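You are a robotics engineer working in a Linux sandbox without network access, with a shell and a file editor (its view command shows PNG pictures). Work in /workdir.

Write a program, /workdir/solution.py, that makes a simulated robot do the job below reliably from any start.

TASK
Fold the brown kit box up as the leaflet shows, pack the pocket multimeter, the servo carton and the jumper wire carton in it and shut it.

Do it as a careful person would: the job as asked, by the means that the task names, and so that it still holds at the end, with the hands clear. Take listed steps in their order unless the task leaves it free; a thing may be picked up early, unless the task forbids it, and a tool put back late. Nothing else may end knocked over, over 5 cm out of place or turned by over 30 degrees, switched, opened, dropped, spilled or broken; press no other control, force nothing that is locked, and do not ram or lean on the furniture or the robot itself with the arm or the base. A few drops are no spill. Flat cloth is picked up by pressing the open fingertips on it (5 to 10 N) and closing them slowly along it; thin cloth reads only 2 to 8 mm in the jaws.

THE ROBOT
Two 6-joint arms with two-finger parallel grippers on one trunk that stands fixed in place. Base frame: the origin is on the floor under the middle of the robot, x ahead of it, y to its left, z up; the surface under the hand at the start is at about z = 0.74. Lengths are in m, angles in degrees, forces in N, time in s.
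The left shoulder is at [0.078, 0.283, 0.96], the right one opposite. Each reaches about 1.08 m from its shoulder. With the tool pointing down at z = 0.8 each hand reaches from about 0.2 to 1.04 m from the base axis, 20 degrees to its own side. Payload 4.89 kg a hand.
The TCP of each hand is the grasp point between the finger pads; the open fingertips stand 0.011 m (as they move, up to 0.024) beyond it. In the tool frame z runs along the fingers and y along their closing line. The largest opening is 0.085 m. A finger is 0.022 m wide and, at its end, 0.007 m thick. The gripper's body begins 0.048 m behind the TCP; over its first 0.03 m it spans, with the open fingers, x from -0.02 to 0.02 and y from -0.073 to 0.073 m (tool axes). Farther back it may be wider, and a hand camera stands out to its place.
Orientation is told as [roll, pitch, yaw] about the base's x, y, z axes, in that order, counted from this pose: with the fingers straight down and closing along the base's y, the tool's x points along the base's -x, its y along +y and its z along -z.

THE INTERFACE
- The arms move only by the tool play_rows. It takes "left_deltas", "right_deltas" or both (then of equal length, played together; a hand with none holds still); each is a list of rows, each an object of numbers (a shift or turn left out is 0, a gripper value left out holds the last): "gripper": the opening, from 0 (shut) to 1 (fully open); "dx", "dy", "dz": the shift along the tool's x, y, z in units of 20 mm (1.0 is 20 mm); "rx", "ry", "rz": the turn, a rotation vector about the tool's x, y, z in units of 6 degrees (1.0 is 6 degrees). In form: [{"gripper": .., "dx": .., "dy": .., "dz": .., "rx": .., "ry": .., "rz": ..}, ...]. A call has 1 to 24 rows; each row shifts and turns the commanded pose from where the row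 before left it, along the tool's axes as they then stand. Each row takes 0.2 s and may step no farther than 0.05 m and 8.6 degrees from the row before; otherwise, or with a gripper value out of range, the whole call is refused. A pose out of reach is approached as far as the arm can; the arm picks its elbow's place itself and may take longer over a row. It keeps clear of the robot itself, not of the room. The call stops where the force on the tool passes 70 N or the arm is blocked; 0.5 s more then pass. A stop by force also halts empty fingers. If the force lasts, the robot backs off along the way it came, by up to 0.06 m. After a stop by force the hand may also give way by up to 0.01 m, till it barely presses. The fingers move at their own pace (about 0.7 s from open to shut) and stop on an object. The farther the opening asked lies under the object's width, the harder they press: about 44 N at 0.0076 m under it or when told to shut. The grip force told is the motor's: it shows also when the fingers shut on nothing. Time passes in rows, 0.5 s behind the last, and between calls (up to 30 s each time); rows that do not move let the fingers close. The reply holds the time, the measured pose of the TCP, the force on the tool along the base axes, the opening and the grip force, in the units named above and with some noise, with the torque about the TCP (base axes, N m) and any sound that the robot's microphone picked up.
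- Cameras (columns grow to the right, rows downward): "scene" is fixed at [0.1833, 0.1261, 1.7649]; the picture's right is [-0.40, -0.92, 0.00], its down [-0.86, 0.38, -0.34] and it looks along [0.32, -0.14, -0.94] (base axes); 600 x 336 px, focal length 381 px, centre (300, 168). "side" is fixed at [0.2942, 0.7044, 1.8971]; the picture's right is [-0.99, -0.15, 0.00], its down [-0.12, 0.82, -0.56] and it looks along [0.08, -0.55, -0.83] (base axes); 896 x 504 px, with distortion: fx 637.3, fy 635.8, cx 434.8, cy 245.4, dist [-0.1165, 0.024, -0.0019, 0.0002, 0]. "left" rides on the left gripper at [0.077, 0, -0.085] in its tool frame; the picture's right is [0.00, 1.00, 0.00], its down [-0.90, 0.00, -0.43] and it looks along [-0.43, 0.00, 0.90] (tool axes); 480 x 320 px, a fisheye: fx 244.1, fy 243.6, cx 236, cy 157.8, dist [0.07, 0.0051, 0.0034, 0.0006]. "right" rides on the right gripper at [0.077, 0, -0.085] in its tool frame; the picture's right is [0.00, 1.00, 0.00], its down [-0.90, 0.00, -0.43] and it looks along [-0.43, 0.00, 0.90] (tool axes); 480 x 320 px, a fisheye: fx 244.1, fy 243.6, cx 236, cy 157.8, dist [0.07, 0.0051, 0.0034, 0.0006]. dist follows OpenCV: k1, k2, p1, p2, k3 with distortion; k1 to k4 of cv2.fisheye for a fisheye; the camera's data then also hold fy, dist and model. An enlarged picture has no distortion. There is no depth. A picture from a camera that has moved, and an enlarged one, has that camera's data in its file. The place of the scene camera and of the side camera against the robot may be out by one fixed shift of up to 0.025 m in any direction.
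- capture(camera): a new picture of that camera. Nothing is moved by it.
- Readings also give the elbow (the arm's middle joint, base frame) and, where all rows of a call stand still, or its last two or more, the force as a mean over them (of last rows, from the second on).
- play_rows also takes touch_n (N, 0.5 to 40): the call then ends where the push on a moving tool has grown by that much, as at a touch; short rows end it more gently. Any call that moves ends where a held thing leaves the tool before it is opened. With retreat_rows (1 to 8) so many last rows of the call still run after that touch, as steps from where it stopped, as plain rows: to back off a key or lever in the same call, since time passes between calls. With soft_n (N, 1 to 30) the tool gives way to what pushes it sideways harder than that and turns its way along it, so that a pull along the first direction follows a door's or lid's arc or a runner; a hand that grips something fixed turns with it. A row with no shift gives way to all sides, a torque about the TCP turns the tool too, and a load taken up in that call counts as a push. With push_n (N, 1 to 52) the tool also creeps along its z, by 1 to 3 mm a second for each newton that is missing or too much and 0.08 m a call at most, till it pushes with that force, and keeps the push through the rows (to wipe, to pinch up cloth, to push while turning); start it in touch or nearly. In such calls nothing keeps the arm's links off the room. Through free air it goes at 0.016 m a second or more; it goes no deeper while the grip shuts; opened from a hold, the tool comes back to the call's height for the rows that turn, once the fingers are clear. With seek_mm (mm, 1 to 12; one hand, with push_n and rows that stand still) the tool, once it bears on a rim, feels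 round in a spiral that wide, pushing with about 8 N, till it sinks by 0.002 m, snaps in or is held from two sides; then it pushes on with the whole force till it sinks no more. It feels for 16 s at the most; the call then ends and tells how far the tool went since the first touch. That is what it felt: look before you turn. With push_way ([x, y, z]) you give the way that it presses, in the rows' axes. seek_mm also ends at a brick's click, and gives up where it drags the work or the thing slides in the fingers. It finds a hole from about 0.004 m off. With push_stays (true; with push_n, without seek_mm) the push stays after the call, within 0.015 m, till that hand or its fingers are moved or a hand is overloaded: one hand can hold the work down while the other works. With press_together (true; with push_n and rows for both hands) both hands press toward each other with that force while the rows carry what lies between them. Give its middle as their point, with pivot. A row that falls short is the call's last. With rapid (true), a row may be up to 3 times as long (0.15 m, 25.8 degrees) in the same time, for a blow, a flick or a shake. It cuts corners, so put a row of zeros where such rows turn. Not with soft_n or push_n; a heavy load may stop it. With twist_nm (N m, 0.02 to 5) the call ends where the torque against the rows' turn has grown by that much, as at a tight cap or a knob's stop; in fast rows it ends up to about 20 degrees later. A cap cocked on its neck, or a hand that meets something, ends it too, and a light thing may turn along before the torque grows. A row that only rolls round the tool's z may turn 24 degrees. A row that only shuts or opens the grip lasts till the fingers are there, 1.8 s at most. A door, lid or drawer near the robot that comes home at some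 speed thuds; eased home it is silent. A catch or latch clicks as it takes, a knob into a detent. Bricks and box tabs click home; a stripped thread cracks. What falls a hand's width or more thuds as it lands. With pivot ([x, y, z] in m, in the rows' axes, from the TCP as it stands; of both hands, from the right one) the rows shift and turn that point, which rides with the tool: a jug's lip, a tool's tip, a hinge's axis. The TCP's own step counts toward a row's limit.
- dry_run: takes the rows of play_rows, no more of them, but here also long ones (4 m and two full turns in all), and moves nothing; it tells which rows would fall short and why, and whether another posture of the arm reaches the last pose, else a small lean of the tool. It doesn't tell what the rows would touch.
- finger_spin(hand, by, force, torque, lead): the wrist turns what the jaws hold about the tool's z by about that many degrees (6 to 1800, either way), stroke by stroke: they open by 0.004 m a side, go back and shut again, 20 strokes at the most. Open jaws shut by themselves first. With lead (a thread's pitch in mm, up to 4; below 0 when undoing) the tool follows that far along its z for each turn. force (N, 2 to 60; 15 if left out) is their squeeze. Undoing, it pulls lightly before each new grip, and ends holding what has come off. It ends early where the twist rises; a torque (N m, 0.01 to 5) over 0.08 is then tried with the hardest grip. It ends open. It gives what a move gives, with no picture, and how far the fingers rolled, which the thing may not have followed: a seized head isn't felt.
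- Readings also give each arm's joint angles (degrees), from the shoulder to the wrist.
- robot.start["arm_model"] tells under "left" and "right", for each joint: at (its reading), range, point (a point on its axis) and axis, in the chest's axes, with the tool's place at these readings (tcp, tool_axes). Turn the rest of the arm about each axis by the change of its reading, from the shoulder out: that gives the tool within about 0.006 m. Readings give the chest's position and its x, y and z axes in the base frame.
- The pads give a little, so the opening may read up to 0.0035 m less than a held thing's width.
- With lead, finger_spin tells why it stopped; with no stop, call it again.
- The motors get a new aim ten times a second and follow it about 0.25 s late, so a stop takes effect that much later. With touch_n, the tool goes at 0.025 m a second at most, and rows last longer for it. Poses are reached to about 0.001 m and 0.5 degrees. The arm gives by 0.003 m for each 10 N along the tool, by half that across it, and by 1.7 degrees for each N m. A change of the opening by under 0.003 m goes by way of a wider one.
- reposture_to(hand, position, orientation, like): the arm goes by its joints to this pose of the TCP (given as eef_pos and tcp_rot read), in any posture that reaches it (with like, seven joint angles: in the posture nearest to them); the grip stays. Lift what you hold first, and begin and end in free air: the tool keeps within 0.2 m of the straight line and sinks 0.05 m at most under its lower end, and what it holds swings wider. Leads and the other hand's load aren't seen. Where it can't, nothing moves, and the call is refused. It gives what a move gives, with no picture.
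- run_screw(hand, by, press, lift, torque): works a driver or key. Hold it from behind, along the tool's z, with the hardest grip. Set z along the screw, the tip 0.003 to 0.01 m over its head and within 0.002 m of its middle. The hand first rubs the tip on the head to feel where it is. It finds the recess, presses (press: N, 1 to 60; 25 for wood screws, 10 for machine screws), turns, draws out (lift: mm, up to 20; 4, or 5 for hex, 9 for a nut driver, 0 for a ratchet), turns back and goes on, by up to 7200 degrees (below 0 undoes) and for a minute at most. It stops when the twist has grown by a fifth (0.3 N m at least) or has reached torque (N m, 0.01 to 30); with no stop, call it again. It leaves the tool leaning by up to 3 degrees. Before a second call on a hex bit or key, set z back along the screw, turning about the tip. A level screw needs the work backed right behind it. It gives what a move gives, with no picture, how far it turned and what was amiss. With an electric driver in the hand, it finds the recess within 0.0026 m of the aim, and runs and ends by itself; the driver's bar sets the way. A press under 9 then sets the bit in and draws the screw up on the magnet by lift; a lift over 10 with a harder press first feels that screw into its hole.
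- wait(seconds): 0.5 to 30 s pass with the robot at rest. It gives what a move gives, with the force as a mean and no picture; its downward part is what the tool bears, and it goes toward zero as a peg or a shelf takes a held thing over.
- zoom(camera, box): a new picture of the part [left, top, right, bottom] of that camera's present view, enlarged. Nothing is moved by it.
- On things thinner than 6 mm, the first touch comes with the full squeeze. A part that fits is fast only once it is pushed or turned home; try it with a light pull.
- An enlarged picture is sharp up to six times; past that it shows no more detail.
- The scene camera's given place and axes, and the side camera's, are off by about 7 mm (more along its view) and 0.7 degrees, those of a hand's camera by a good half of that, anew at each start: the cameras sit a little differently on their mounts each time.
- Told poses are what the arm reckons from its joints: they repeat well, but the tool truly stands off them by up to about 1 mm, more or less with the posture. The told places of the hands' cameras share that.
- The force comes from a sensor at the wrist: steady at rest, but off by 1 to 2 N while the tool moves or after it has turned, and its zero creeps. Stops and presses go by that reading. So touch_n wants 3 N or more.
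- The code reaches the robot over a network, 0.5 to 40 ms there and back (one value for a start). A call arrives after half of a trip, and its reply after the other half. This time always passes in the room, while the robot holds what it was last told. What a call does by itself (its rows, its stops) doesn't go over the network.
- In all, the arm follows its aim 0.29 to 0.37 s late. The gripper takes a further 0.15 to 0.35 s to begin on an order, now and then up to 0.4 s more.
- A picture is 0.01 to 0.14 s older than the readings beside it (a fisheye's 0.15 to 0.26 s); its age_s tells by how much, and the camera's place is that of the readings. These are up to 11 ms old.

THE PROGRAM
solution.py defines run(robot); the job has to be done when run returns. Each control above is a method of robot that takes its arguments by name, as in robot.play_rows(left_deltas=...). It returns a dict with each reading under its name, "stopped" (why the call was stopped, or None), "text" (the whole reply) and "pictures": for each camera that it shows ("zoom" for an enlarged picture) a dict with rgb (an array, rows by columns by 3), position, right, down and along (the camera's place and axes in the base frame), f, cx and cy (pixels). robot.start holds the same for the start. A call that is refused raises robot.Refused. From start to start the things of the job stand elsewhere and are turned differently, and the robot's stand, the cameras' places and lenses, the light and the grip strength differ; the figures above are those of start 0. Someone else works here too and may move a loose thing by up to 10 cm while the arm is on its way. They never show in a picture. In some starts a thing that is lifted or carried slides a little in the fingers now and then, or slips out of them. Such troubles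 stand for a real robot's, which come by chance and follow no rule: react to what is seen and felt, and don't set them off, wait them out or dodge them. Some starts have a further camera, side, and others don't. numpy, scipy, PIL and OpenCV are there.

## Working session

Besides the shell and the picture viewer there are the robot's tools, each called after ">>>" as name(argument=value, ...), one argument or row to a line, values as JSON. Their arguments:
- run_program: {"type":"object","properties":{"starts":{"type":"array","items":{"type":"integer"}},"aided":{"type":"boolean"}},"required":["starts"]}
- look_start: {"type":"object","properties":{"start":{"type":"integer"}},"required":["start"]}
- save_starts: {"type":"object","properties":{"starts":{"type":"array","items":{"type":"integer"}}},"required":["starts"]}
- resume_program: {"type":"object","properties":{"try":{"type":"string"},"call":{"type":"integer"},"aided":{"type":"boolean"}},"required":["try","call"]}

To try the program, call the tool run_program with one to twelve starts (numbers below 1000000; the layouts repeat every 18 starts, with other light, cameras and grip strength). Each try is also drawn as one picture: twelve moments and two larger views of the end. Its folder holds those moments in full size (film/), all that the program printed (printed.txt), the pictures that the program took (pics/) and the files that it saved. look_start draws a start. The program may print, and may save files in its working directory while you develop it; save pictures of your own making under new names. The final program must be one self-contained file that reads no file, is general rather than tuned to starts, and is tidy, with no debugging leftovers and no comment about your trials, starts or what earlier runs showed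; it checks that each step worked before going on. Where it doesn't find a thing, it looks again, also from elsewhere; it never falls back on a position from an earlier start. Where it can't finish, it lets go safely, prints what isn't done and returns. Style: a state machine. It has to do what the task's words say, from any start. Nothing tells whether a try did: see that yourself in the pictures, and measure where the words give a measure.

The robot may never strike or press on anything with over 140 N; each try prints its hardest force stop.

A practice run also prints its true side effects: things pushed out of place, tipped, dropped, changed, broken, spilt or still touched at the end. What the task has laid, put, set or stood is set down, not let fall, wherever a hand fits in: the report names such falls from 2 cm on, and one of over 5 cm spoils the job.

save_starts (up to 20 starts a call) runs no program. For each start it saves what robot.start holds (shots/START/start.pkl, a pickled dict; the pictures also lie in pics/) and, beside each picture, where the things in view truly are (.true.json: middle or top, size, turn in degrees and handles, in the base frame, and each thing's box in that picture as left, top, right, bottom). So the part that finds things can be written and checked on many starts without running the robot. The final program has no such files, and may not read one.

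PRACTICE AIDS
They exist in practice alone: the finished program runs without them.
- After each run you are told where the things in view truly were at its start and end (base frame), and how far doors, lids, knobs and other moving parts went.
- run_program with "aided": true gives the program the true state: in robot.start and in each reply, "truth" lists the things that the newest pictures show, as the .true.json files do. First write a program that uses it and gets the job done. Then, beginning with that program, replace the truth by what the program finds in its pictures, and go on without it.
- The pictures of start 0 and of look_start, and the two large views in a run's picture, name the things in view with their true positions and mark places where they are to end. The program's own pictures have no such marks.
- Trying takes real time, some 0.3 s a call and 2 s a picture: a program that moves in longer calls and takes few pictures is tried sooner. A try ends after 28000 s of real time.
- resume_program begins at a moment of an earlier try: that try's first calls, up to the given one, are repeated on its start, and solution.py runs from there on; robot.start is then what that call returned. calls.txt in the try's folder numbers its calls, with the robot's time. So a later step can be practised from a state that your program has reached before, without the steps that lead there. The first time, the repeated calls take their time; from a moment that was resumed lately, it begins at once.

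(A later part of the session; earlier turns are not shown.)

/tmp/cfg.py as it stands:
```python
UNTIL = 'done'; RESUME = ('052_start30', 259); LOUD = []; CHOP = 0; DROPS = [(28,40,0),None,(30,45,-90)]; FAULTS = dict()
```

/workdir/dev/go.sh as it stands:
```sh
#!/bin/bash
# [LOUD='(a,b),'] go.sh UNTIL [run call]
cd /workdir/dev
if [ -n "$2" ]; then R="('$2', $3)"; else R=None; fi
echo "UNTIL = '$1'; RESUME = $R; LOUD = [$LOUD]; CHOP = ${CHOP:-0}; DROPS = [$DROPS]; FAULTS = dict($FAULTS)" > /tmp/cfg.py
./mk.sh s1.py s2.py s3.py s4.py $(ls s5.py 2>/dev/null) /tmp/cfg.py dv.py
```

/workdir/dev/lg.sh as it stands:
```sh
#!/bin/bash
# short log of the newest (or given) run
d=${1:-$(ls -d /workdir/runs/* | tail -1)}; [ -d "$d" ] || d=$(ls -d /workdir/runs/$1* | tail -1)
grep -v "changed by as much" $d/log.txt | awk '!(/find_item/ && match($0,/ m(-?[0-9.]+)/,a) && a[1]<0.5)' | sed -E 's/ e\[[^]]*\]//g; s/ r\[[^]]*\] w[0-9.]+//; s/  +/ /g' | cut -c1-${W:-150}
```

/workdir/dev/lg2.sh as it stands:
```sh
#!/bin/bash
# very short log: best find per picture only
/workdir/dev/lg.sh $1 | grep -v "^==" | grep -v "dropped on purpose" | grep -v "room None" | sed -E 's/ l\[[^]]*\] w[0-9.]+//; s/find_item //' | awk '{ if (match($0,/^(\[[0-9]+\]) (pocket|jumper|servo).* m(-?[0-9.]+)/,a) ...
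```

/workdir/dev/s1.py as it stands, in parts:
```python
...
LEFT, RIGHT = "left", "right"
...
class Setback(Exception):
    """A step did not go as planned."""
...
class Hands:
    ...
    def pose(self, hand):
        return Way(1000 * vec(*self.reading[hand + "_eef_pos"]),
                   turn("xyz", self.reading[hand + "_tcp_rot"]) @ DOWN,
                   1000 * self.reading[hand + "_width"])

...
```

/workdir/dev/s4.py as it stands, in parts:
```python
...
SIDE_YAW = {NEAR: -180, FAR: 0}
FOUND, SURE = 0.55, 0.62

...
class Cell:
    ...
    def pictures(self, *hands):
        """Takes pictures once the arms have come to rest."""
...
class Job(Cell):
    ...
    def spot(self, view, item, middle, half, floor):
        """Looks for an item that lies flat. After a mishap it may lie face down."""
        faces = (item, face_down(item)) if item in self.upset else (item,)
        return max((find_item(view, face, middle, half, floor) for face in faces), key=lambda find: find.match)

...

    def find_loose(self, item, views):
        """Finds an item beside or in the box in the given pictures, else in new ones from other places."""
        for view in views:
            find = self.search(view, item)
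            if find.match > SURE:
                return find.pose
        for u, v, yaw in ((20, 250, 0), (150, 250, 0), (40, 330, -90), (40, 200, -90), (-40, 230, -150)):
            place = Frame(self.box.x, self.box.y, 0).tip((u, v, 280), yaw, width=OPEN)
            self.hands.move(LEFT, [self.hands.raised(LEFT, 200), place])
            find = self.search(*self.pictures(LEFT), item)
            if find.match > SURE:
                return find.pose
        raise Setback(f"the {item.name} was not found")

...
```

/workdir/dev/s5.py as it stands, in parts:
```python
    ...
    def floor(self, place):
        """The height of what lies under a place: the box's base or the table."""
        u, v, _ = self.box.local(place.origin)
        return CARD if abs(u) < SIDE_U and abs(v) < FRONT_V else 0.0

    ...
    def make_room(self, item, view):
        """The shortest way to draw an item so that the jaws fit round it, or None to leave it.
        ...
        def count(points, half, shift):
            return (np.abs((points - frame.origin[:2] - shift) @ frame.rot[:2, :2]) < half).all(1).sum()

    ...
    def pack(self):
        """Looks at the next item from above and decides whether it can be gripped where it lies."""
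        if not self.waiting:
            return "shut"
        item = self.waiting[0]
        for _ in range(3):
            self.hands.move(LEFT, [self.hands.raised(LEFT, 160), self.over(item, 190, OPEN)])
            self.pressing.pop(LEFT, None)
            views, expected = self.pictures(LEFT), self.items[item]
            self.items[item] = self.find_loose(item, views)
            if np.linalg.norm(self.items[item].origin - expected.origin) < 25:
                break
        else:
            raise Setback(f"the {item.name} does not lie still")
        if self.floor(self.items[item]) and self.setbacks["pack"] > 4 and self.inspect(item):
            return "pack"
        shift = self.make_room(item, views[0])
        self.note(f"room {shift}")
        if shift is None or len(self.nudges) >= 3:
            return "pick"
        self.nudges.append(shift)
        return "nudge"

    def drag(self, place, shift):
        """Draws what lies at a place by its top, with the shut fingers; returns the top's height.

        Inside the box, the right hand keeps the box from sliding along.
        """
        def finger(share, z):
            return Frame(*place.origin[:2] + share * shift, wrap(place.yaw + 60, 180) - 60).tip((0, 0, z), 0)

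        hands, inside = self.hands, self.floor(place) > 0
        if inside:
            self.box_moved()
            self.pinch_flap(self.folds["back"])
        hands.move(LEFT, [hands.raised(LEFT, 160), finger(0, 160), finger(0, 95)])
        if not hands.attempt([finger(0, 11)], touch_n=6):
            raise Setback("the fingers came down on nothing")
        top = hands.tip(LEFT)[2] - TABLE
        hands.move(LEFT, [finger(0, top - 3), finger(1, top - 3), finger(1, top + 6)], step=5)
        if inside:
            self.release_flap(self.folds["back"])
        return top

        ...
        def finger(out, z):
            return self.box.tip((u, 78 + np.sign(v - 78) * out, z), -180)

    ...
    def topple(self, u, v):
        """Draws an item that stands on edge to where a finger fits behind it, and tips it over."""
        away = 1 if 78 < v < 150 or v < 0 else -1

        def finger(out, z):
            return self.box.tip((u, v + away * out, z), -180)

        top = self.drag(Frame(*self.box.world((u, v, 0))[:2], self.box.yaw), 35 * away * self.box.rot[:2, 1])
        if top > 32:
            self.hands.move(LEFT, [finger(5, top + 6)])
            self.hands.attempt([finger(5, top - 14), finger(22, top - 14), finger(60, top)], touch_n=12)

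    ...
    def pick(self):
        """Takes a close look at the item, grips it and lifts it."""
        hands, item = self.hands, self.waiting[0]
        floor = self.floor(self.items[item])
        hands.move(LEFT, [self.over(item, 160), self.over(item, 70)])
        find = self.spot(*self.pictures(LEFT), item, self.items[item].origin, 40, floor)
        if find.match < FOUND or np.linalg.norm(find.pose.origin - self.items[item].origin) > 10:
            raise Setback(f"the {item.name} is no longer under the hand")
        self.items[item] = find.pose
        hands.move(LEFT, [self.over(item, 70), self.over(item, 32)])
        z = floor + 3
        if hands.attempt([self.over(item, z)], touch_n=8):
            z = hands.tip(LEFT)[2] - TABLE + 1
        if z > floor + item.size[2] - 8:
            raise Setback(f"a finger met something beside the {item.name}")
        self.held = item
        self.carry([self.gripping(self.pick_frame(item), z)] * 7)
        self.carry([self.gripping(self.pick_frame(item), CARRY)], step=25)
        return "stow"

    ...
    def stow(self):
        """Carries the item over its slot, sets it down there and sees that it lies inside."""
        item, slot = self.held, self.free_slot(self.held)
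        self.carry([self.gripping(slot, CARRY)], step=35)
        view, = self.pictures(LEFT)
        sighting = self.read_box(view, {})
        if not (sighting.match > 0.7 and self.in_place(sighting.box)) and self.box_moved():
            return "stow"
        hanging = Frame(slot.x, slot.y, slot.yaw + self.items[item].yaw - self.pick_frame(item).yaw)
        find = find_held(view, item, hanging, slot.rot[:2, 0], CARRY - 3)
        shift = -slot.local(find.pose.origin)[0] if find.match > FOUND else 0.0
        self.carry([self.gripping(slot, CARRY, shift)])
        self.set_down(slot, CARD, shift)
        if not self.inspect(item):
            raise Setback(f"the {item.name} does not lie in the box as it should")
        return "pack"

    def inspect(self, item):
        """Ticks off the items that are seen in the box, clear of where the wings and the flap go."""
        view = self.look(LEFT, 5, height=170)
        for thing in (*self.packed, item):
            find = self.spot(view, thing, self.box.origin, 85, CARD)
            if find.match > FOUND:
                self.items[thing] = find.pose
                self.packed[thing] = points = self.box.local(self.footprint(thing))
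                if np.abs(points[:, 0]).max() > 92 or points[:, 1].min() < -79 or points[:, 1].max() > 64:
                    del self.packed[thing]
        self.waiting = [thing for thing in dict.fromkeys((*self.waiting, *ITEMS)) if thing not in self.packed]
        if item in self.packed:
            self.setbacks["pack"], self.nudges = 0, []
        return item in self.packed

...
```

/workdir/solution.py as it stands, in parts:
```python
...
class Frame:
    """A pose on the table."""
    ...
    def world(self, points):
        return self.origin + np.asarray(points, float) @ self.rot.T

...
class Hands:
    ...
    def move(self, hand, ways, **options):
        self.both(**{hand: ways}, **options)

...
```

```bash
cd /workdir/runs/061_start30/pics; python3 - <<'EOF'
import cv2, numpy as np
ims=[]
for f in ('378','381','494','503'):
    im=cv2.imread(f+'_left.png'); ims.append(cv2.resize(im[0:230,120:360],None,fx=1.6,fy=1.6,interpolation=cv2.INTER_CUBIC))
cv2.imwrite('/tmp/m.png',np.hstack(ims))
EOF
```

```text
(no output)
```

View /tmp/m.png

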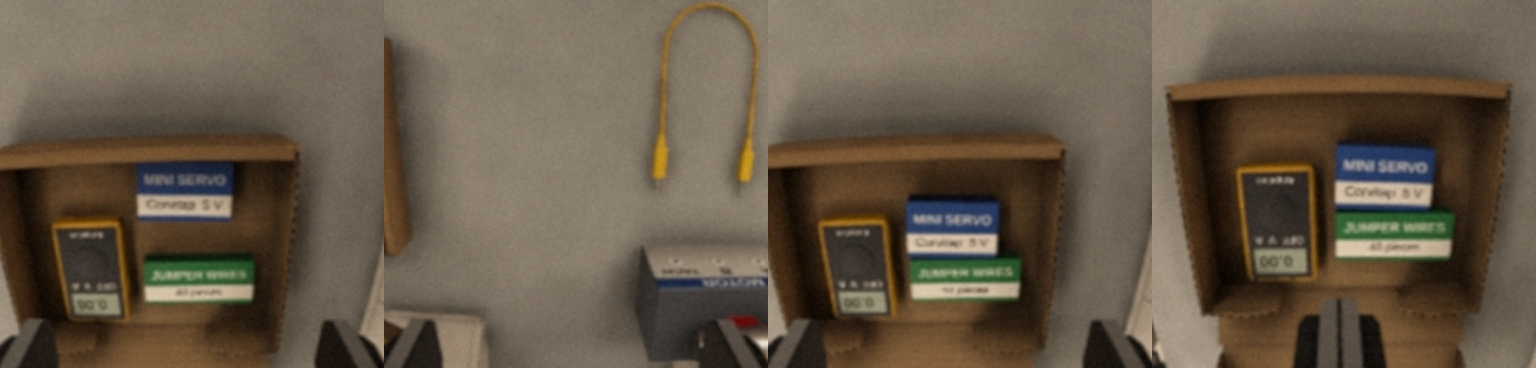

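```bash
cd /workdir/dev; python3 - <<'EOF'
s4 = open('s4.py').read(); s5 = open('s5.py').read()
def sub(t, a, b):
    assert t.count(a) == 1, (t.count(a), a)
    return t.replace(a, b)
s4 = sub(s4, 'FOUND, SURE = 0.55, 0.62', 'LIKELY, FOUND, SURE = 0.45, 0.55, 0.62')
s4 = sub(s4, '''    def find_loose(self, item, views):''', '''    def confirm(self, view, item):
        """Whether a picture shows an item where it was last seen; if so, its place is refined."""
        known = self.items[item]
        find = self.spot(view, item, known.origin, 40, self.floor(known))
        if find.match < LIKELY or np.linalg.norm(find.pose.origin - known.origin) > 10:
            return False
        self.items[item] = find.pose
        return True

    def find_loose(self, item, views):''')
s5 = sub(s5, '''            views, expected = self.pictures(LEFT), self.items[item]
            self.items[item] = self.find_loose(item, views)
            if np.linalg.norm(self.items[item].origin - expected.origin) < 25:
                break
''', '''            view, = self.pictures(LEFT)
            if self.confirm(view, item):
                break
            self.items[item] = self.find_loose(item, [view])
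''')
s5 = sub(s5, 'self.make_room(item, views[0])', 'self.make_room(item, view)')
s5 = sub(s5, '''        find = self.spot(*self.pictures(LEFT), item, self.items[item].origin, 40, floor)
        if find.match < FOUND or np.linalg.norm(find.pose.origin - self.items[item].origin) > 10:
            raise Setback(f"the {item.name} is no longer under the hand")
        self.items[item] = find.pose
''', '''        if not self.confirm(*self.pictures(LEFT), item):
            raise Setback(f"the {item.name} is no longer under the hand")
''')
s5 = sub(s5, '''            if find.match > FOUND:
                self.items[thing] = find.pose''', '''            if find.match > LIKELY:
                self.items[thing] = find.pose''')
open('s4.py', 'w').write(s4); open('s5.py', 'w').write(s5)
EOF
DROPS='(30,45,-90),(-10,40,-50),(50,20,-120),(0,50,0)' ./go.sh done 052_start30 279
```

```text
(no output)
```

>>> resume_program(
  try="052_start30",
  call=279,
  aided=true,
)

```text
start 30: the program ran to its end; ended at 1338 s after 397 calls; force stops 0; side effects: home servo was dropped, not set down; servo carton was let fall 6 cm into its place; picture: runs/062_start30/film.png
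truly, at the start (base frame, m): brown kit box middle [0.407, -0.177, 0.741], turned 156.0 degrees; pocket multimeter middle [0.524, 0.15, 0.748], turned -77.0 degrees; brown kit box inside top [0.406, -0.178, 0.743], turned 156.0 degrees; servo carton middle [0.34, 0.07, 0.75], turned 100.0 degrees; jumper wire carton middle [0.542, 0.041, 0.748], turned 3.0 degrees; box leaflet middle [0.717, -0.174, 0.873], turned -92.0 degrees; brown kit box left back ear middle [0.478, -0.324, 0.741], turned to 0.0 degrees (shut 90.0, open 0.0); brown kit box left lid wing middle [0.427, -0.415, 0.741], turned to 0.0 degrees (shut 90.0, open 0.0); brown kit box left side middle [0.521, -0.228, 0.741], turned to 0.0 degrees (shut 90.0, open 0.0); yellow patch plug middle [0.45, 0.228, 0.746], turned -90.0 degrees; brown kit box left front ear middle [0.565, -0.13, 0.741], turned to -0.0 degrees (shut 90.0, open 0.0); brown kit box back wall middle [0.364, -0.273, 0.741], turned to -0.0 degrees (shut 90.0, open 0.0); brown kit box lid middle [0.323, -0.365, 0.741], turned to -0.0 degrees (shut 90.0, open 0.0); yellow patch plug middle [0.45, 0.318, 0.746], turned -90.0 degrees; brown kit box inner wall middle [0.472, -0.03, 0.741], turned to -0.0 degrees (shut 90.0, open 0.0); brown kit box wall top middle [0.461, -0.055, 0.741], turned to -0.0 degrees (shut 90.0, open 0.0)
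truly, at the end (base frame, m): brown kit box middle [0.425, -0.216, 0.741], turned 174.0 degrees; pocket multimeter middle [0.375, -0.228, 0.751], turned 177.0 degrees; brown kit box inside top [0.424, -0.218, 0.743], turned 174.0 degrees; servo carton middle [0.427, -0.207, 0.753], turned 87.0 degrees; jumper wire carton middle [0.474, -0.254, 0.751], turned 15.0 degrees; brown kit box lid flap middle [0.4, -0.464, 0.871], turned to 59.0 degrees (shut 90.0, open 0.0); brown kit box left back ear middle [0.491, -0.304, 0.766], turned to 85.6 degrees (shut 90.0, open 0.0); brown kit box left side middle [0.526, -0.227, 0.766], turned to 89.2 degrees (shut 90.0, open 0.0); brown kit box back wall middle [0.414, -0.318, 0.755], turned to 33.7 degrees (shut 90.0, open 0.0); brown kit box wall top middle [0.432, -0.138, 0.79], turned to 90.1 degrees (shut 90.0, open 0.0); brown kit box inner wall middle [0.432, -0.142, 0.766], turned to 89.1 degrees (shut 90.0, open 0.0); brown kit box front wall middle [0.433, -0.135, 0.766], turned to 89.4 degrees (shut 90.0, open 0.0); brown kit box right back ear middle [0.342, -0.288, 0.765], turned to 87.9 degrees (shut 90.0, open 0.0); brown kit box left lid wing middle [0.502, -0.403, 0.827], turned to 94.5 degrees (shut 90.0, open 0.0); brown kit box lid middle [0.406, -0.401, 0.81], turned to -0.7 degrees (shut 90.0, open 0.0); brown kit box right lid wing middle [0.311, -0.384, 0.827], turned to 93.6 degrees (shut 90.0, open 0.0)
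truly, parts that move: brown kit box left back ear turns from 90 (shut) to 0 (open) degrees: 0 at the start, 0 to 86.2 on the way, 85.6 at the end; brown kit box left lid wing turns from 90 (shut) to 0 (open) degrees: 0 at the start, 0 to 94.7 on the way, 94.5 at the end; brown kit box left side turns from 90 (shut) to 0 (open) degrees: 0 at the start, 0 to 90.1 on the way, 89.2 at the end; brown kit box left front ear turns from 90 (shut) to 0 (open) degrees: -0 at the start, -0 to -0 on the way, -0 at the end; brown kit box back wall turns from 90 (shut) to 0 (open) degrees: -0 at the start, -0 to 38.3 on the way, 33.7 at the end; brown kit box lid turns from 90 (shut) to 0 (open) degrees: -0 at the start, -1.2 to 0.1 on the way, -0.7 at the end; brown kit box inner wall turns from 90 (shut) to 0 (open) degrees: -0 at the start, -0 to 90.7 on the way, 89.1 at the end; brown kit box wall top turns from 90 (shut) to 0 (open) degrees: -0 at the start, -0 to 90.4 on the way, 90.1 at the end
stow: dropped on purpose
pick: the servo carton is no longer under the hand
pick: the servo carton is no longer under the hand
pick: the servo carton is no longer under the hand
stow: dropped on purpose
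stow: dropped on purpose
stow: dropped on purpose
pick: a finger met something beside the servo carton
pick: a finger met something beside the servo carton
pick: a finger met something beside the servo carton
pick: a finger met something beside the servo carton
stow: there is no room for the jumper wire carton
stow: there is no room for the jumper wire carton
stow: there is no room for the jumper wire carton
stow: there is no room for the jumper wire carton
stow: there is no room for the jumper wire carton
stow: there is no room for the jumper wire carton
stow: there is no room for the jumper wire carton
stow: there is no room for the jumper wire carton
Not done: packing the jumper wire carton; shutting the box.
```

```bash
cd /workdir; dev/lg2.sh | head -80
```

```text
DROP servo (30, 45, -90) -> [30.7 44.8 13. ] yaw -3.0 tilt 0
[291] servo [33. 44.9] -2 m0.81 err [-1.1 0.8] z2 -0.4
[294] servo [32.9 45. ] -3 m0.62 err [-1. 0.8] z2 0.2
[297] SETBACK the servo carton is no longer under the hand 
[302] servo [32.9 45.2] -2 m0.79 err [-1. 0.5] z2 -0.5
[305] servo [34.8 45. ] -2 m0.63 err [-2.9 0.6] z2 -0.0
[308] SETBACK the servo carton is no longer under the hand 
[313] servo [33.5 45. ] -2 m0.79 err [-1.3 0.6] z2 -0.7
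[316] servo [33.3 44.7] -3 m0.63 err [-1.1 0.8] z2 0.2
[319] SETBACK the servo carton is no longer under the hand 
[324] servo [33.1 45.2] -2 m0.79 err [-1.3 0.6] z2 -0.5
[324] sweep 30 57 
[330] servo [33.1 44.9] -1 m0.79 err [-1. 0.7] z2 -1.0
[330] topple 30 57 
[342] servo [32.7 11.3] -3 m0.61 err [-0.7 0.6] z2 0.4
[345] servo [32.5 12.4] -3 m0.66 err [-0.5 -0.5] z2 0.8
[348] servo [32.5 12.4] -3 m0.64 err [-0.5 -0.5] z2 1.0
[348] room [ 0. 30.] 
[360] servo [32.5 40.6] -3 m0.76 err [-0.6 1. ] z2 0.3
[360] sweep 29 54 
[366] servo [32.7 40.5] -3 m0.75 err [-0.6 1. ] z2 0.7
[366] topple 29 54 
[378] servo [32.9 7.7] -3 m0.61 err [-0.8 0.9] z2 0.5
[381] servo [32.6 9.2] -3 m0.68 err [-0.4 -0.6] z2 0.9
[384] servo [32.9 8.8] -3 m0.65 err [-0.7 -0.1] z2 1.1
[384] room [ 0. 30.] 
[396] servo [34.6 31.2] 2 m0.82 err [-1.1 1.3] z2 -0.3
[399] servo [34.4 31.8] 2 m0.80 err [-1. 0.7] z2 -0.1
[402] servo [34.8 31.9] 2 m0.78 err [-1.4 0.6] z2 0.3
DROP servo (-10, 40, -50) -> [-5.7 34.7 25. ] yaw 34.0 tilt 22
[417] servo [-5. 32.] 37 m0.75 err [1. 2.7] z14 -2.2 TILT 22
[420] servo [-2.9 31.4] 41 m0.76 err [-0.1 4.5] z14 -5.6 TILT 22
[420] room [ 30.3 -17.5] 
[432] servo [ 8.7 30.2] 37 m0.73 err [0.4 2. ] z12 -2.9 TILT 17
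[435] servo [11.1 31.6] 37 m0.76 err [-2.4 2.4] z12 -3.2 TILT 17
[435] room [ 21.7 -12.5] 
[447] servo [25.7 22.5] 37 m0.72 err [-0.4 2.8] z12 -3.4 TILT 15
[447] sweep 16 32 
[453] servo [25.5 22.7] 37 m0.72 err [-0.2 2.6] z12 -3.5 TILT 15
[453] topple 18 26 
[465] servo [20.9 -8.6] 32 m0.61 err [1. 0.3] z2 -0.0
[468] servo [21.1 -7.9] 33 m0.60 err [ 0.4 -0.2] z2 -0.4
[471] servo [19.5 -9.1] 35 m0.66 err [ 2.4 -0.2] z2 -2.4
[474] servo [22.1 -7.7] 32 m0.61 err [-0.5 0.2] z2 0.6
[474] room [ 7.8 29. ] 
[477] r box 427,-111,-1.2 m0.79 err [-0.2 -4.1] 0.2 
[486] servo [28.1 19. ] 31 m0.84 err [0.1 1. ] z2 0.1
[489] servo [28.5 19.6] 31 m0.84 err [-0.5 0.7] z2 -0.2
[492] servo [28.5 19.8] 32 m0.87 err [-0.6 0.5] z2 -0.4
DROP servo (50, 20, -120) -> [50.7 19.4 13. ] yaw -29.0 tilt 0
[507] servo [51. 19.2] -29 m0.77 err [-1.1 -0. ] z2 1.3
[510] servo [50.4 20.5] -29 m0.75 err [ 0. -0.8] z2 1.1
[510] room [-24.1 6.5] 
[522] servo [32. 24.4] -29 m0.82 err [-1.6 0.2] z2 0.3
[525] servo [31.6 25.4] -29 m0.80 err [-0.8 -0.4] z2 0.2
[528] servo [31.7 25.5] -29 m0.77 err [-0.8 -0.5] z2 -0.1
DROP servo (0, 50, 0) -> [ 1.4 42.7 34. ] yaw 91.0 tilt 45
[543] servo [ 4.2 39.3] 83 m0.63 err [3.5 2.7] z24 9.3 TILT 45
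[543] sweep -1 48 
[549] servo [ 1.4 35.3] 90 m0.83 err [ 1.2 -0.2] z2 0.2
[552] servo [ 2.3 36.5] 91 m0.79 err [0.1 0.7] z2 -0.5
[555] servo [ 2.2 36.8] 91 m0.82 err [-0.2 0.6] z2 -0.8
[557] SETBACK a finger met something beside the servo carton 
[562] servo [ 1.4 35. ] 90 m0.77 err [ 2.7 -0.8] z2 0.0
[565] servo [ 2.5 37.1] 91 m0.78 err [0.5 0.3] z2 -1.0
[568] servo [ 2.3 38. ] 91 m0.82 err [-0.3 0.1] z2 -0.6
[570] SETBACK a finger met something beside the servo carton 
[575] servo [ 1.3 36.2] 90 m0.78 err [2.3 0.1] z2 -0.0
[578] servo [ 2.4 38.3] 91 m0.79 err [0.1 1.1] z2 -0.8
[581] servo [ 2. 38.7] 91 m0.83 err [-0.2 0.7] z2 -1.0
[583] SETBACK a finger met something beside the servo carton 
[588] servo [ 1.1 36.8] 90 m0.74 err [ 2.4 -0.8] z2 0.0
[588] sweep -11 40 
[594] servo [ 1.5 36.5] 90 m0.81 err [ 1.5 -0.5] z2 0.3
[597] servo [ 2.6 37.6] 91 m0.79 err [0.4 0.5] z2 -0.4
[600] servo [ 2.3 37.9] 91 m0.83 err [0.1 0.3] z2 -0.6
[602] SETBACK a finger met something beside the servo carton 
[607] servo [ 1.7 36.4] 90 m0.74 err [ 2.8 -0.3] z2 -0.2
[607] sweep -10 41 
[613] servo [ 1.4 36.9] 90 m0.81 err [ 1.3 -0.7] z2 -0.5
```

```bash
cd /workdir; cp dev/final_v1.py solution.py; dev/lg.sh 062 | sed -n '/^\[613\] topple/,$p' | grep -v "find_item servo _\|^==" | head -50 | cut -c1-130
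```

```text
[613] topple -11 40 l[ 49.1 76.4 221.5] w0.0 
[616] r box 423,-209,-5.7 m0.85 err [ 0.5 -4.5] 0.7 
[625] l box 423,-215,-5.9 m0.87 err [ 0.1 -0.3] -0.1 
[625] find_item servo [2.3 4.4] 91 m0.62 err [ 0.6 -0.3] z2 -1.2
[625] find_item servo [2.1 4.2] 91 m0.76 err [ 0.7 -0.4] z2 -0.8
[628] find_item servo [2.9 6. ] 91 m0.75 err [-1. 0.4] z2 -0.8
[631] l box 424,-214,-5.7 m0.92 err [-0.9 -0.9] -0.3 
[631] find_item pocket [-50.2 -17.8] -175 m0.66 err [-1.7 -0. ] z2 -2.1
[631] find_item jumper [ 45.5 -49.5] 18 m0.83 err [-0.4 0.1] z2 -0.0
[631] find_item servo [1.9 4.3] 91 m0.75 err [0.1 0.4] z2 -1.2
[634] find_item jumper [ 45.4 -50.1] 17 m0.80 err [-0.1 0.6] z2 0.4
[634] room [10. 17.3] l[ 45.7 -49.6 190.2] w84.8 
[637] r box 424,-211,-5.7 m0.84 err [-0.7 -4.2] -0.3 
[646] l box 423,-215,-5.9 m0.94 err [ 1.1 -0.5] -0.1 
[646] find_item jumper [ 54.8 -34.3] 21 m0.65 err [-0.6 1.4] z2 -0.4
[646] find_item jumper [ 53.9 -33.4] 21 m0.81 err [-0. 0.3] z2 -0.5
[649] find_item jumper [ 54.4 -33. ] 21 m0.81 err [-0.7 0. ] z2 0.4
[649] room None l[ 53.5 -33.2 189.6] w85.3 
[652] find_item jumper [ 55.1 -33. ] 21 m0.80 err [-1.3 0.2] z2 0.3
[656] SETBACK there is no room for the jumper wire carton l[ 54.6 -32.8 75. ] w38.0 
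[658] SETBACK there is no room for the jumper wire carton l[ 54.6 -32.8 137.8] w38.0 
[660] SETBACK there is no room for the jumper wire carton l[ 54.7 -32.9 137.7] w38.0 
[662] SETBACK there is no room for the jumper wire carton l[ 54.7 -32.9 137.7] w38.0 
[664] SETBACK there is no room for the jumper wire carton l[ 54.7 -32.9 137.7] w38.0 
[666] SETBACK there is no room for the jumper wire carton l[ 54.7 -32.9 137.7] w38.0 
[668] SETBACK there is no room for the jumper wire carton l[ 54.7 -32.9 137.7] w38.0 
[670] SETBACK there is no room for the jumper wire carton l[ 54.7 -32.9 137.7] w38.0 
```

```bash
cd /workdir; dev/lg.sh 062 | sed -n '/DROP servo (0, 50/,/^\[616\]/p' | grep " box \|sweep\|SETBACK" | cut -c1-130
```

```text
[538] SETBACK dropped on purpose l[ -0.5 49.8 146.5] w77.9 
[543] l box 426,-116,-1.2 m0.92 err [0.9 0. ] 0.2 
[543] sweep -1 48 l[ 50.7 77.9 219.7] w0.0 
[549] l box 427,-115,-1.3 m0.93 err [ 0.5 -0.5] 0.3 
[557] SETBACK a finger met something beside the servo carton l[ 3.3 37.2 35.2] w81.7 
[562] l box 426,-139,-2.0 m0.92 err [0.5 0.6] -0.0 
[570] SETBACK a finger met something beside the servo carton l[ 3.4 39. 36.1] w81.7 
[575] l box 426,-161,-3.1 m0.95 err [0.3 0.3] 0.1 
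[583] SETBACK a finger met something beside the servo carton l[ 2.9 38.8 30.4] w81.9 
[588] l box 424,-188,-4.5 m0.92 err [0.9 1. ] 0.5 
[588] sweep -11 40 l[ 45.8 106.8 220.6] w0.0 
[594] l box 424,-187,-4.3 m0.88 err [ 0.9 -0.2] 0.3 
[602] SETBACK a finger met something beside the servo carton l[ 2.2 38.6 29.2] w81.7 
[607] l box 422,-214,-5.6 m0.90 err [ 0.9 -0.1] 0.6 
[607] sweep -10 41 l[ 47.1 107.5 220.2] w0.0 
[613] l box 422,-213,-5.7 m0.90 err [ 1. -1.] 0.7 
[616] r box 423,-209,-5.7 m0.85 err [ 0.5 -4.5] 0.7 
```

```bash
cd /workdir/dev; python3 - <<'EOF'
s5 = open('s5.py').read()
def sub(t, a, b):
    assert t.count(a) == 1, (t.count(a), a)
    return t.replace(a, b)
s5 = sub(s5, 'self.setbacks["pack"] > 4 and', 'self.setbacks["pack"] > 2 and')
s5 = sub(s5, '''    def drag(self, place, shift):
        """Draws what lies at a place by its top, with the shut fingers; returns the top's height.
''', '''    def drag(self, place, shift, least=0.0):
        """Draws what lies at a place by its top, unless that is lower than least; returns its height.
''')
s5 = sub(s5, '''        hands.move(LEFT, [finger(0, top - 3), finger(1, top - 3), finger(1, top + 6)], step=5)
''', '''        if top > least:
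            hands.move(LEFT, [finger(0, top - 3), finger(1, top - 3), finger(1, top + 6)], step=5)
''')
s5 = sub(s5, '''        top = self.drag(Frame(*self.box.world((u, v, 0))[:2], self.box.yaw), 35 * away * self.box.rot[:2, 1])
        if top > 32:
''', '''        place = Frame(*self.box.world((u, v, 0))[:2], self.box.yaw)
        flat = self.floor(place) + self.waiting[0].size[2]
        top = self.drag(place, 35 * away * self.box.rot[:2, 1], flat + 3)
        if top > 32:
''')
s5 = sub(s5, '''        """Takes a close look at the item, grips it and lifts it."""''', '''        """Takes a close look at the item, unless the box's walls hide it, grips it and lifts it."""''')
s5 = sub(s5, '''        if not self.confirm(*self.pictures(LEFT), item):
''', '''        if not (floor or self.confirm(*self.pictures(LEFT), item)):
''')
open('s5.py', 'w').write(s5)
EOF
DROPS='(30,45,-90),(15,62,-75),(25,50,-110),(45,70,-100),(5,55,-70)' ./go.sh done 052_start30 279; cp ../solution.py /tmp/dev_build.py
```

```text
(no output)
```

>>> resume_program(
  try="052_start30",
  call=279,
  aided=true,
)

```text
start 30: the program ran to its end; ended at 1186 s after 290 calls; force stops 0; side effects: home servo was dropped, not set down; servo carton was let fall 5 cm into its place; picture: runs/063_start30/film.png
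truly, at the start (base frame, m): brown kit box middle [0.407, -0.177, 0.741], turned 156.0 degrees; pocket multimeter middle [0.524, 0.15, 0.748], turned -77.0 degrees; brown kit box inside top [0.406, -0.178, 0.743], turned 156.0 degrees; servo carton middle [0.34, 0.07, 0.75], turned 100.0 degrees; jumper wire carton middle [0.542, 0.041, 0.748], turned 3.0 degrees; box leaflet middle [0.717, -0.174, 0.873], turned -92.0 degrees; brown kit box left back ear middle [0.478, -0.324, 0.741], turned to 0.0 degrees (shut 90.0, open 0.0); brown kit box left lid wing middle [0.427, -0.415, 0.741], turned to 0.0 degrees (shut 90.0, open 0.0); brown kit box left side middle [0.521, -0.228, 0.741], turned to 0.0 degrees (shut 90.0, open 0.0); yellow patch plug middle [0.45, 0.228, 0.746], turned -90.0 degrees; brown kit box left front ear middle [0.565, -0.13, 0.741], turned to -0.0 degrees (shut 90.0, open 0.0); brown kit box back wall middle [0.364, -0.273, 0.741], turned to -0.0 degrees (shut 90.0, open 0.0); brown kit box lid middle [0.323, -0.365, 0.741], turned to -0.0 degrees (shut 90.0, open 0.0); yellow patch plug middle [0.45, 0.318, 0.746], turned -90.0 degrees; brown kit box inner wall middle [0.472, -0.03, 0.741], turned to -0.0 degrees (shut 90.0, open 0.0); brown kit box wall top middle [0.461, -0.055, 0.741], turned to -0.0 degrees (shut 90.0, open 0.0)
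truly, at the end (base frame, m): brown kit box middle [0.428, -0.122, 0.741], turned 179.0 degrees; pocket multimeter middle [0.382, -0.151, 0.751], turned 176.0 degrees; brown kit box inside top [0.428, -0.123, 0.743], turned 179.0 degrees; servo carton middle [0.464, -0.09, 0.753], turned -1.0 degrees; jumper wire carton middle [0.474, -0.165, 0.751], turned -1.0 degrees; brown kit box wall top middle [0.429, -0.043, 0.79], turned to 89.4 degrees (shut 90.0, open 0.0); brown kit box lid middle [0.428, -0.129, 0.789], turned to 92.8 degrees (shut 90.0, open 0.0); brown kit box right lid wing middle [0.332, -0.125, 0.771], turned to 93.2 degrees (shut 90.0, open 0.0); brown kit box lid flap middle [0.429, -0.051, 0.769], turned to 86.0 degrees (shut 90.0, open 0.0); brown kit box right side middle [0.327, -0.12, 0.766], turned to 90.0 degrees (shut 90.0, open 0.0); brown kit box inner wall middle [0.429, -0.047, 0.766], turned to 90.5 degrees (shut 90.0, open 0.0); brown kit box front wall middle [0.429, -0.04, 0.766], turned to 89.4 degrees (shut 90.0, open 0.0); brown kit box right back ear middle [0.353, -0.199, 0.765], turned to 89.4 degrees (shut 90.0, open 0.0); brown kit box back wall middle [0.427, -0.204, 0.766], turned to 87.4 degrees (shut 90.0, open 0.0); brown kit box left lid wing middle [0.524, -0.127, 0.771], turned to 94.0 degrees (shut 90.0, open 0.0); brown kit box left side middle [0.53, -0.123, 0.766], turned to 90.0 degrees (shut 90.0, open 0.0)
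truly, parts that move: brown kit box left back ear turns from 90 (shut) to 0 (open) degrees: 0 at the start, 0 to 90.1 on the way, 89.4 at the end; brown kit box left lid wing turns from 90 (shut) to 0 (open) degrees: 0 at the start, 0 to 94.7 on the way, 94 at the end; brown kit box left side turns from 90 (shut) to 0 (open) degrees: 0 at the start, 0 to 90.1 on the way, 90 at the end; brown kit box left front ear turns from 90 (shut) to 0 (open) degrees: -0 at the start, -0 to -0 on the way, -0 at the end; brown kit box back wall turns from 90 (shut) to 0 (open) degrees: -0 at the start, -0 to 90.5 on the way, 87.4 at the end; brown kit box lid turns from 90 (shut) to 0 (open) degrees: -0 at the start, -0.3 to 92.8 on the way, 92.8 at the end; brown kit box inner wall turns from 90 (shut) to 0 (open) degrees: -0 at the start, -0 to 90.7 on the way, 90.5 at the end; brown kit box wall top turns from 90 (shut) to 0 (open) degrees: -0 at the start, -0 to 89.4 on the way, 89.4 at the end
stow: dropped on purpose
stow: dropped on purpose
pick: a move was stopped: stopped in row 3 (left hand): the held thing left the tool; the commanded pose is now the measured one
stow: dropped on purpose
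stow: dropped on purpose
stow: dropped on purpose
The box is folded, packed and shut.
```

```bash
cd /workdir; cp dev/final_v1.py solution.py; dev/lg2.sh | grep -v "^\[[0-9]*\] servo \[" | head -60
```

```text
DROP servo (30, 45, -90) -> [30.7 44.8 13. ] yaw -2.0 tilt 0
DROP servo (15, 62, -75) -> [24.2 13.7 13. ] yaw 8.0 tilt 180
[310] servo _ [24.8 12. ] 9 m0.61 err [-0.5 1.7] z2 -0.6 TILT 180
[310] sweep 22 16 
[316] servo _ [24.7 11.9] -171 m0.62 err [ 0.3 -1.7] z2 -0.4 TILT 180
[316] topple 22 16 
[327] servo _ [25. 12.] 9 m0.61 err [0.4 1.9] z2 -0.1 TILT 180
[330] servo _ [24.8 12.6] 8 m0.57 err [0.6 1.3] z2 0.7 TILT 180
[330] room [ 7.8 29. ] 
[342] servo _ [32.4 40.3] 9 m0.73 err [-1.1 0.3] z2 -0.1 TILT 180
[345] servo _ [32.4 39.5] 8 m0.70 err [-0.9 1.1] z2 0.7 TILT 180
 NOTE 350 ['stopped in row 3 (left hand): the held thing left the tool; the commanded pose is now the measured one']
[350] SETBACK a move was stopped: stopped in row 3 (left hand): the held thing left the tool; the comman 
[355] servo _ [33.5 39. ] 6 m0.74 err [-0.5 1.5] z2 0.5 TILT 180
[355] sweep 29 42 
[361] servo _ [33.6 39.1] 6 m0.73 err [-0.2 1.4] z2 0.5 TILT 180
[361] topple 29 43 
[372] servo _ [33.5 39. ] 6 m0.73 err [-0.5 1.8] z2 1.2 TILT 180
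[375] servo _ [33.4 38.8] 5 m0.72 err [-0.4 1.9] z2 1.5 TILT 180
DROP servo (25, 50, -110) -> [ 9. 21.4 27. ] yaw -21.0 tilt 58
[391] sweep 11 11 
[397] topple 7 8 
[414] room [ 0. 20.] 
DROP servo (45, 70, -100) -> [39.2 56.2 25. ] yaw -3.0 tilt 90
[445] sweep 40 58 
[451] topple 40 58 
[465] servo _ [38.4 23.6] -3 m0.83 err [-0.4 0.9] z2 0.7 TILT 180
[468] servo _ [38.2 24. ] -3 m0.77 err [-0.2 0.6] z2 1.0 TILT 180
[468] room [-5.2 19.3] 
[480] servo _ [33.2 44.5] -1 m0.75 err [-1.3 0. ] z2 -1.1 TILT 180
[483] servo _ [34.6 42.9] -2 m0.68 err [-2.7 1.5] z2 -0.0 TILT 180
DROP servo (5, 55, -70) -> [23.7 4.3 13. ] yaw 10.0 tilt 0
[499] sweep 18 18 
[505] topple 18 18 
[519] room [ 9.1 33.8] 
[542] find_held servo [36.5 32.8] 1 m0.85 err [-1.1 0.4] z72 0.0
[549] pocket [-46.1 -30.5] 177 m0.78 err [-0.2 0.8] z2 0.2
[549] jumper [ 47.2 -43.6] -1 m0.80 err [-1. -0.1] z2 0.5
[556] lid 70 back=90 lid=67 earFb=90
[558] flap in flap=111 back=85 lid=73
[559] tucked flap=103 lid=84
[563] pressed flap=86 lid=93
```

```bash
cd /workdir; sed -n '/^== pick call=345/,/^== retrieve/p' runs/063_start30/log.txt | cut -c1-200; echo ...; sed -n '/^== pick call=53/,/^== shut/p' runs/063_start30/log.txt | grep -v "servo _" | cut -c1-200; sed -n '343,352p;535,548p' runs/063_start30/calls.txt | tr '\n' ';'
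```

```text
== pick call=345 t=691.1
   NOTE 350 ['stopped in row 3 (left hand): the held thing left the tool; the commanded pose is now the measured one']
[350] SETBACK a move was stopped: stopped in row 3 (left hand): the held thing left the tool; the comman l[32.4 38.9 74.8] e[0. 0. 0.] w59.6 r[  -0.2 -240.2  203.2] e[0. 0. 0.] w60.1 
== recover call=350 t=700.0
== retrieve call=352 t=702.4
...
== pick call=534 t=1113.8
== stow call=539 t=1122.1
[542] l box 426,-123,-1.0 m0.86 err [ 2.1 -0.5] -0.0 
[542] find_held servo  [36.5 32.8] 1 m0.85 err [-1.1  0.4] z72 0.0
[549] l box 429,-123,-1.0 m0.89 err [-0.5 -1.5] 0.0 
[549] find_item pocket [-46.1 -30.5] 177 m0.78 err [-0.2  0.8] z2 0.2
[549] find_item jumper [ 47.2 -43.6] -1 m0.80 err [-1.  -0.1] z2 0.5
[549] find_item servo  [36.9 31.5] -0 m0.82 err [-2.  -0.4] z2 0.0
== pack call=549 t=1135.8
== shut call=549 t=1135.8
343 690.0 s play_rows;344 691.1 s wait;345 691.1 s capture;346 693.2 s play_rows;347 694.4 s play_rows;348 696.1 s play_rows;349 698.1 s play_rows;350 700.0 s play_rows;351 701.2 s play_rows;352 702.4 s play_rows;535 1116.2 s play_rows;536 1117.2 s play_rows;537 1118.8 s play_rows;538 1120.9 s play_rows;539 1122.1 s play_rows;540 1123.2 s play_rows;541 1124.2 s wait;542 1124.2 s capture;543 1125.9 s play_rows;544 1129.5 s play_rows;545 1131.5 s play_rows;546 1133.0 s play_rows;547 1134.8 s play_rows;548 1135.8 s wait;
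```

```bash
cd /workdir/dev; DROPS='(30,45,-90)' ./go.sh shut 052_start30 279
```

```text
(no output)
```

>>> resume_program(
  try="052_start30",
  call=279,
  aided=true,
)

```text
start 30: the program ran to its end; ended at 607 s after 30 calls; force stops 0; side effects: home servo was dropped, not set down; servo carton was let fall 5 cm into its place; picture: runs/064_start30/film.png
truly, at the start (base frame, m): brown kit box middle [0.407, -0.177, 0.741], turned 156.0 degrees; pocket multimeter middle [0.524, 0.15, 0.748], turned -77.0 degrees; brown kit box inside top [0.406, -0.178, 0.743], turned 156.0 degrees; servo carton middle [0.34, 0.07, 0.75], turned 100.0 degrees; jumper wire carton middle [0.542, 0.041, 0.748], turned 3.0 degrees; box leaflet middle [0.717, -0.174, 0.873], turned -92.0 degrees; brown kit box left back ear middle [0.478, -0.324, 0.741], turned to 0.0 degrees (shut 90.0, open 0.0); brown kit box left lid wing middle [0.427, -0.415, 0.741], turned to 0.0 degrees (shut 90.0, open 0.0); brown kit box left side middle [0.521, -0.228, 0.741], turned to 0.0 degrees (shut 90.0, open 0.0); yellow patch plug middle [0.45, 0.228, 0.746], turned -90.0 degrees; brown kit box left front ear middle [0.565, -0.13, 0.741], turned to -0.0 degrees (shut 90.0, open 0.0); brown kit box back wall middle [0.364, -0.273, 0.741], turned to -0.0 degrees (shut 90.0, open 0.0); brown kit box lid middle [0.323, -0.365, 0.741], turned to -0.0 degrees (shut 90.0, open 0.0); yellow patch plug middle [0.45, 0.318, 0.746], turned -90.0 degrees; brown kit box inner wall middle [0.472, -0.03, 0.741], turned to -0.0 degrees (shut 90.0, open 0.0); brown kit box wall top middle [0.461, -0.055, 0.741], turned to -0.0 degrees (shut 90.0, open 0.0)
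truly, at the end (base frame, m): brown kit box middle [0.425, -0.111, 0.741], turned 180.0 degrees; pocket multimeter middle [0.381, -0.133, 0.751], turned 180.0 degrees; brown kit box inside top [0.425, -0.113, 0.743], turned 180.0 degrees; servo carton middle [0.461, -0.078, 0.753], turned -1.0 degrees; jumper wire carton middle [0.467, -0.141, 0.751], turned 0.0 degrees; brown kit box wall top middle [0.425, -0.032, 0.79], turned to 88.5 degrees (shut 90.0, open 0.0); brown kit box inner wall middle [0.425, -0.036, 0.766], turned to 90.6 degrees (shut 90.0, open 0.0); brown kit box front wall middle [0.425, -0.029, 0.766], turned to 89.4 degrees (shut 90.0, open 0.0); brown kit box lid flap middle [0.424, -0.35, 0.885], turned to 52.9 degrees (shut 90.0, open 0.0); brown kit box right side middle [0.323, -0.11, 0.766], turned to 90.1 degrees (shut 90.0, open 0.0); brown kit box left side middle [0.526, -0.111, 0.766], turned to 90.1 degrees (shut 90.0, open 0.0); brown kit box right back ear middle [0.35, -0.189, 0.765], turned to 88.5 degrees (shut 90.0, open 0.0); brown kit box left back ear middle [0.499, -0.191, 0.765], turned to 86.2 degrees (shut 90.0, open 0.0); brown kit box back wall middle [0.424, -0.212, 0.756], turned to 38.1 degrees (shut 90.0, open 0.0); brown kit box lid middle [0.424, -0.291, 0.818], turned to -0.0 degrees (shut 90.0, open 0.0); brown kit box right lid wing middle [0.328, -0.281, 0.835], turned to 93.8 degrees (shut 90.0, open 0.0)
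truly, parts that move: brown kit box left back ear turns from 90 (shut) to 0 (open) degrees: 0 at the start, 0 to 86.2 on the way, 86.2 at the end; brown kit box left lid wing turns from 90 (shut) to 0 (open) degrees: 0 at the start, 0 to 94.7 on the way, 94.7 at the end; brown kit box left side turns from 90 (shut) to 0 (open) degrees: 0 at the start, 0 to 90.1 on the way, 90.1 at the end; brown kit box left front ear turns from 90 (shut) to 0 (open) degrees: -0 at the start, -0 to -0 on the way, -0 at the end; brown kit box back wall turns from 90 (shut) to 0 (open) degrees: -0 at the start, -0 to 38.1 on the way, 38.1 at the end; brown kit box lid turns from 90 (shut) to 0 (open) degrees: -0 at the start, -0 to -0 on the way, -0 at the end; brown kit box inner wall turns from 90 (shut) to 0 (open) degrees: -0 at the start, -0 to 90.6 on the way, 90.6 at the end; brown kit box wall top turns from 90 (shut) to 0 (open) degrees: -0 at the start, -0 to 88.5 on the way, 88.5 at the end
stow: dropped on purpose
```

```bash
cd /workdir; cp dev/final_v1.py solution.py; dev/lg2.sh | head -20
```

```text
DROP servo (30, 45, -90) -> [30.7 44.8 13. ] yaw -2.0 tilt 0
[291] servo [32.9 45.1] -2 m0.81 err [-1.2 0.5] z2 0.4
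[294] servo [34.4 44.8] -2 m0.64 err [-2.8 0.7] z2 0.5
[302] find_held servo [36. 33.6] -0 m0.87 err [-0.3 0.1] z72 -0.2
[309] pocket [-44.7 -23.5] 180 m0.79 err [-0.4 0.1] z2 0.9
[309] jumper [ 42.6 -30.5] -0 m0.85 err [-0.8 -0.4] z2 0.9
[309] servo [37. 31.7] -1 m0.82 err [-1.7 0.3] z2 -0.1
```

```bash
cd /workdir/dev; DROPS='(-45,-18,-90),None,(40,-22,0),None,(36,150,-90)' ./go.sh shut 052_start30 239
```

```text
(no output)
```

>>> resume_program(
  try="052_start30",
  call=239,
  aided=true,
)

```text
start 30: the program ran to its end; ended at 680 s after 120 calls; force stops 0; side effects: home wires was dropped, not set down; jumper wire carton was let fall 6 cm into its place; picture: runs/065_start30/film.png
truly, at the start (base frame, m): brown kit box middle [0.407, -0.177, 0.741], turned 156.0 degrees; pocket multimeter middle [0.524, 0.15, 0.748], turned -77.0 degrees; brown kit box inside top [0.406, -0.178, 0.743], turned 156.0 degrees; servo carton middle [0.34, 0.07, 0.75], turned 100.0 degrees; jumper wire carton middle [0.542, 0.041, 0.748], turned 3.0 degrees; box leaflet middle [0.717, -0.174, 0.873], turned -92.0 degrees; brown kit box left back ear middle [0.478, -0.324, 0.741], turned to 0.0 degrees (shut 90.0, open 0.0); brown kit box left lid wing middle [0.427, -0.415, 0.741], turned to 0.0 degrees (shut 90.0, open 0.0); brown kit box left side middle [0.521, -0.228, 0.741], turned to 0.0 degrees (shut 90.0, open 0.0); yellow patch plug middle [0.45, 0.228, 0.746], turned -90.0 degrees; brown kit box left front ear middle [0.565, -0.13, 0.741], turned to -0.0 degrees (shut 90.0, open 0.0); brown kit box back wall middle [0.364, -0.273, 0.741], turned to -0.0 degrees (shut 90.0, open 0.0); brown kit box lid middle [0.323, -0.365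, 0.741], turned to -0.0 degrees (shut 90.0, open 0.0); yellow patch plug middle [0.45, 0.318, 0.746], turned -90.0 degrees; brown kit box inner wall middle [0.472, -0.03, 0.741], turned to -0.0 degrees (shut 90.0, open 0.0); brown kit box wall top middle [0.461, -0.055, 0.741], turned to -0.0 degrees (shut 90.0, open 0.0)
truly, at the end (base frame, m): brown kit box middle [0.425, -0.112, 0.741], turned 180.0 degrees; pocket multimeter middle [0.379, -0.136, 0.751], turned 180.0 degrees; brown kit box inside top [0.425, -0.113, 0.743], turned 180.0 degrees; servo carton middle [0.461, -0.079, 0.753], turned -1.0 degrees; jumper wire carton middle [0.466, -0.142, 0.751], turned 0.0 degrees; brown kit box lid flap middle [0.424, -0.35, 0.883], turned to 59.1 degrees (shut 90.0, open 0.0); brown kit box lid middle [0.424, -0.292, 0.817], turned to 0.0 degrees (shut 90.0, open 0.0); brown kit box wall top middle [0.425, -0.033, 0.79], turned to 88.5 degrees (shut 90.0, open 0.0); brown kit box right lid wing middle [0.328, -0.283, 0.834], turned to 93.8 degrees (shut 90.0, open 0.0); brown kit box left lid wing middle [0.52, -0.284, 0.834], turned to 94.7 degrees (shut 90.0, open 0.0); brown kit box inner wall middle [0.425, -0.037, 0.766], turned to 90.6 degrees (shut 90.0, open 0.0); brown kit box front wall middle [0.425, -0.03, 0.766], turned to 89.4 degrees (shut 90.0, open 0.0); brown kit box right side middle [0.324, -0.111, 0.766], turned to 90.1 degrees (shut 90.0, open 0.0); brown kit box right front ear middle [0.353, -0.033, 0.765], turned to 89.6 degrees (shut 90.0, open 0.0); brown kit box left side middle [0.526, -0.112, 0.766], turned to 90.1 degrees (shut 90.0, open 0.0); brown kit box left front ear middle [0.498, -0.034, 0.765], turned to 89.6 degrees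 (shut 90.0, open 0.0)
truly, parts that move: brown kit box left back ear turns from 90 (shut) to 0 (open) degrees: 0 at the start, -50.4 to 167.8 on the way, 86.1 at the end; brown kit box left lid wing turns from 90 (shut) to 0 (open) degrees: 0 at the start, 0 to 159.3 on the way, 94.7 at the end; brown kit box left side turns from 90 (shut) to 0 (open) degrees: 0 at the start, 0 to 152.3 on the way, 90.1 at the end; brown kit box left front ear turns from 90 (shut) to 0 (open) degrees: -0 at the start, -50.5 to 165.6 on the way, 89.6 at the end; brown kit box back wall turns from 90 (shut) to 0 (open) degrees: -0 at the start, -1.3 to 88.8 on the way, 37.5 at the end; brown kit box lid turns from 90 (shut) to 0 (open) degrees: -0 at the start, -1.8 to 11.2 on the way, 0 at the end; brown kit box inner wall turns from 90 (shut) to 0 (open) degrees: -0 at the start, -0 to 108.3 on the way, 90.6 at the end; brown kit box wall top turns from 90 (shut) to 0 (open) degrees: -0 at the start, -0.1 to 98.5 on the way, 88.5 at the end
stow: dropped on purpose
stow: dropped on purpose
stow: a move was stopped: stopped in row 10 (left hand): the held thing left the tool; the commanded pose is now the measured one
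```

```bash
cd /workdir; cp dev/final_v1.py solution.py; dev/lg2.sh | grep "DROP\|held\|room\|SETB"
```

```text
DROP pocket (-45, -18, -90) -> [-45. -17.1 11. ] yaw 179.0 tilt 0
[254] room [10. 0.] 
[277] find_held pocket [-44.3 -23.6] 180 m0.76 err [0.3 0.6] z72 0.5
DROP jumper (40, -22, 0) -> [ 38.9 -22.2 11. ] yaw 0.0 tilt 0
[316] find_held jumper [ 41.1 -30.5] -0 m0.72 err [-0.7 0.7] z72 -0.2
 NOTE 334 ['stopped in row 10 (left hand): the held thing left the tool; the commanded pose is now the measured one']
[334] SETBACK a move was stopped: stopped in row 10 (left hand): the held thing left the tool; the comma 
[352] find_held servo [37.5 32.7] 0 m0.85 err [-0.7 0.6] z62 0.2 TILT 2
```

```bash
cd /workdir/dev; DROPS='(33,38,-90),(36,150,-90,3)' ./go.sh shut 052_start30 279
```

```text
(no output)
```

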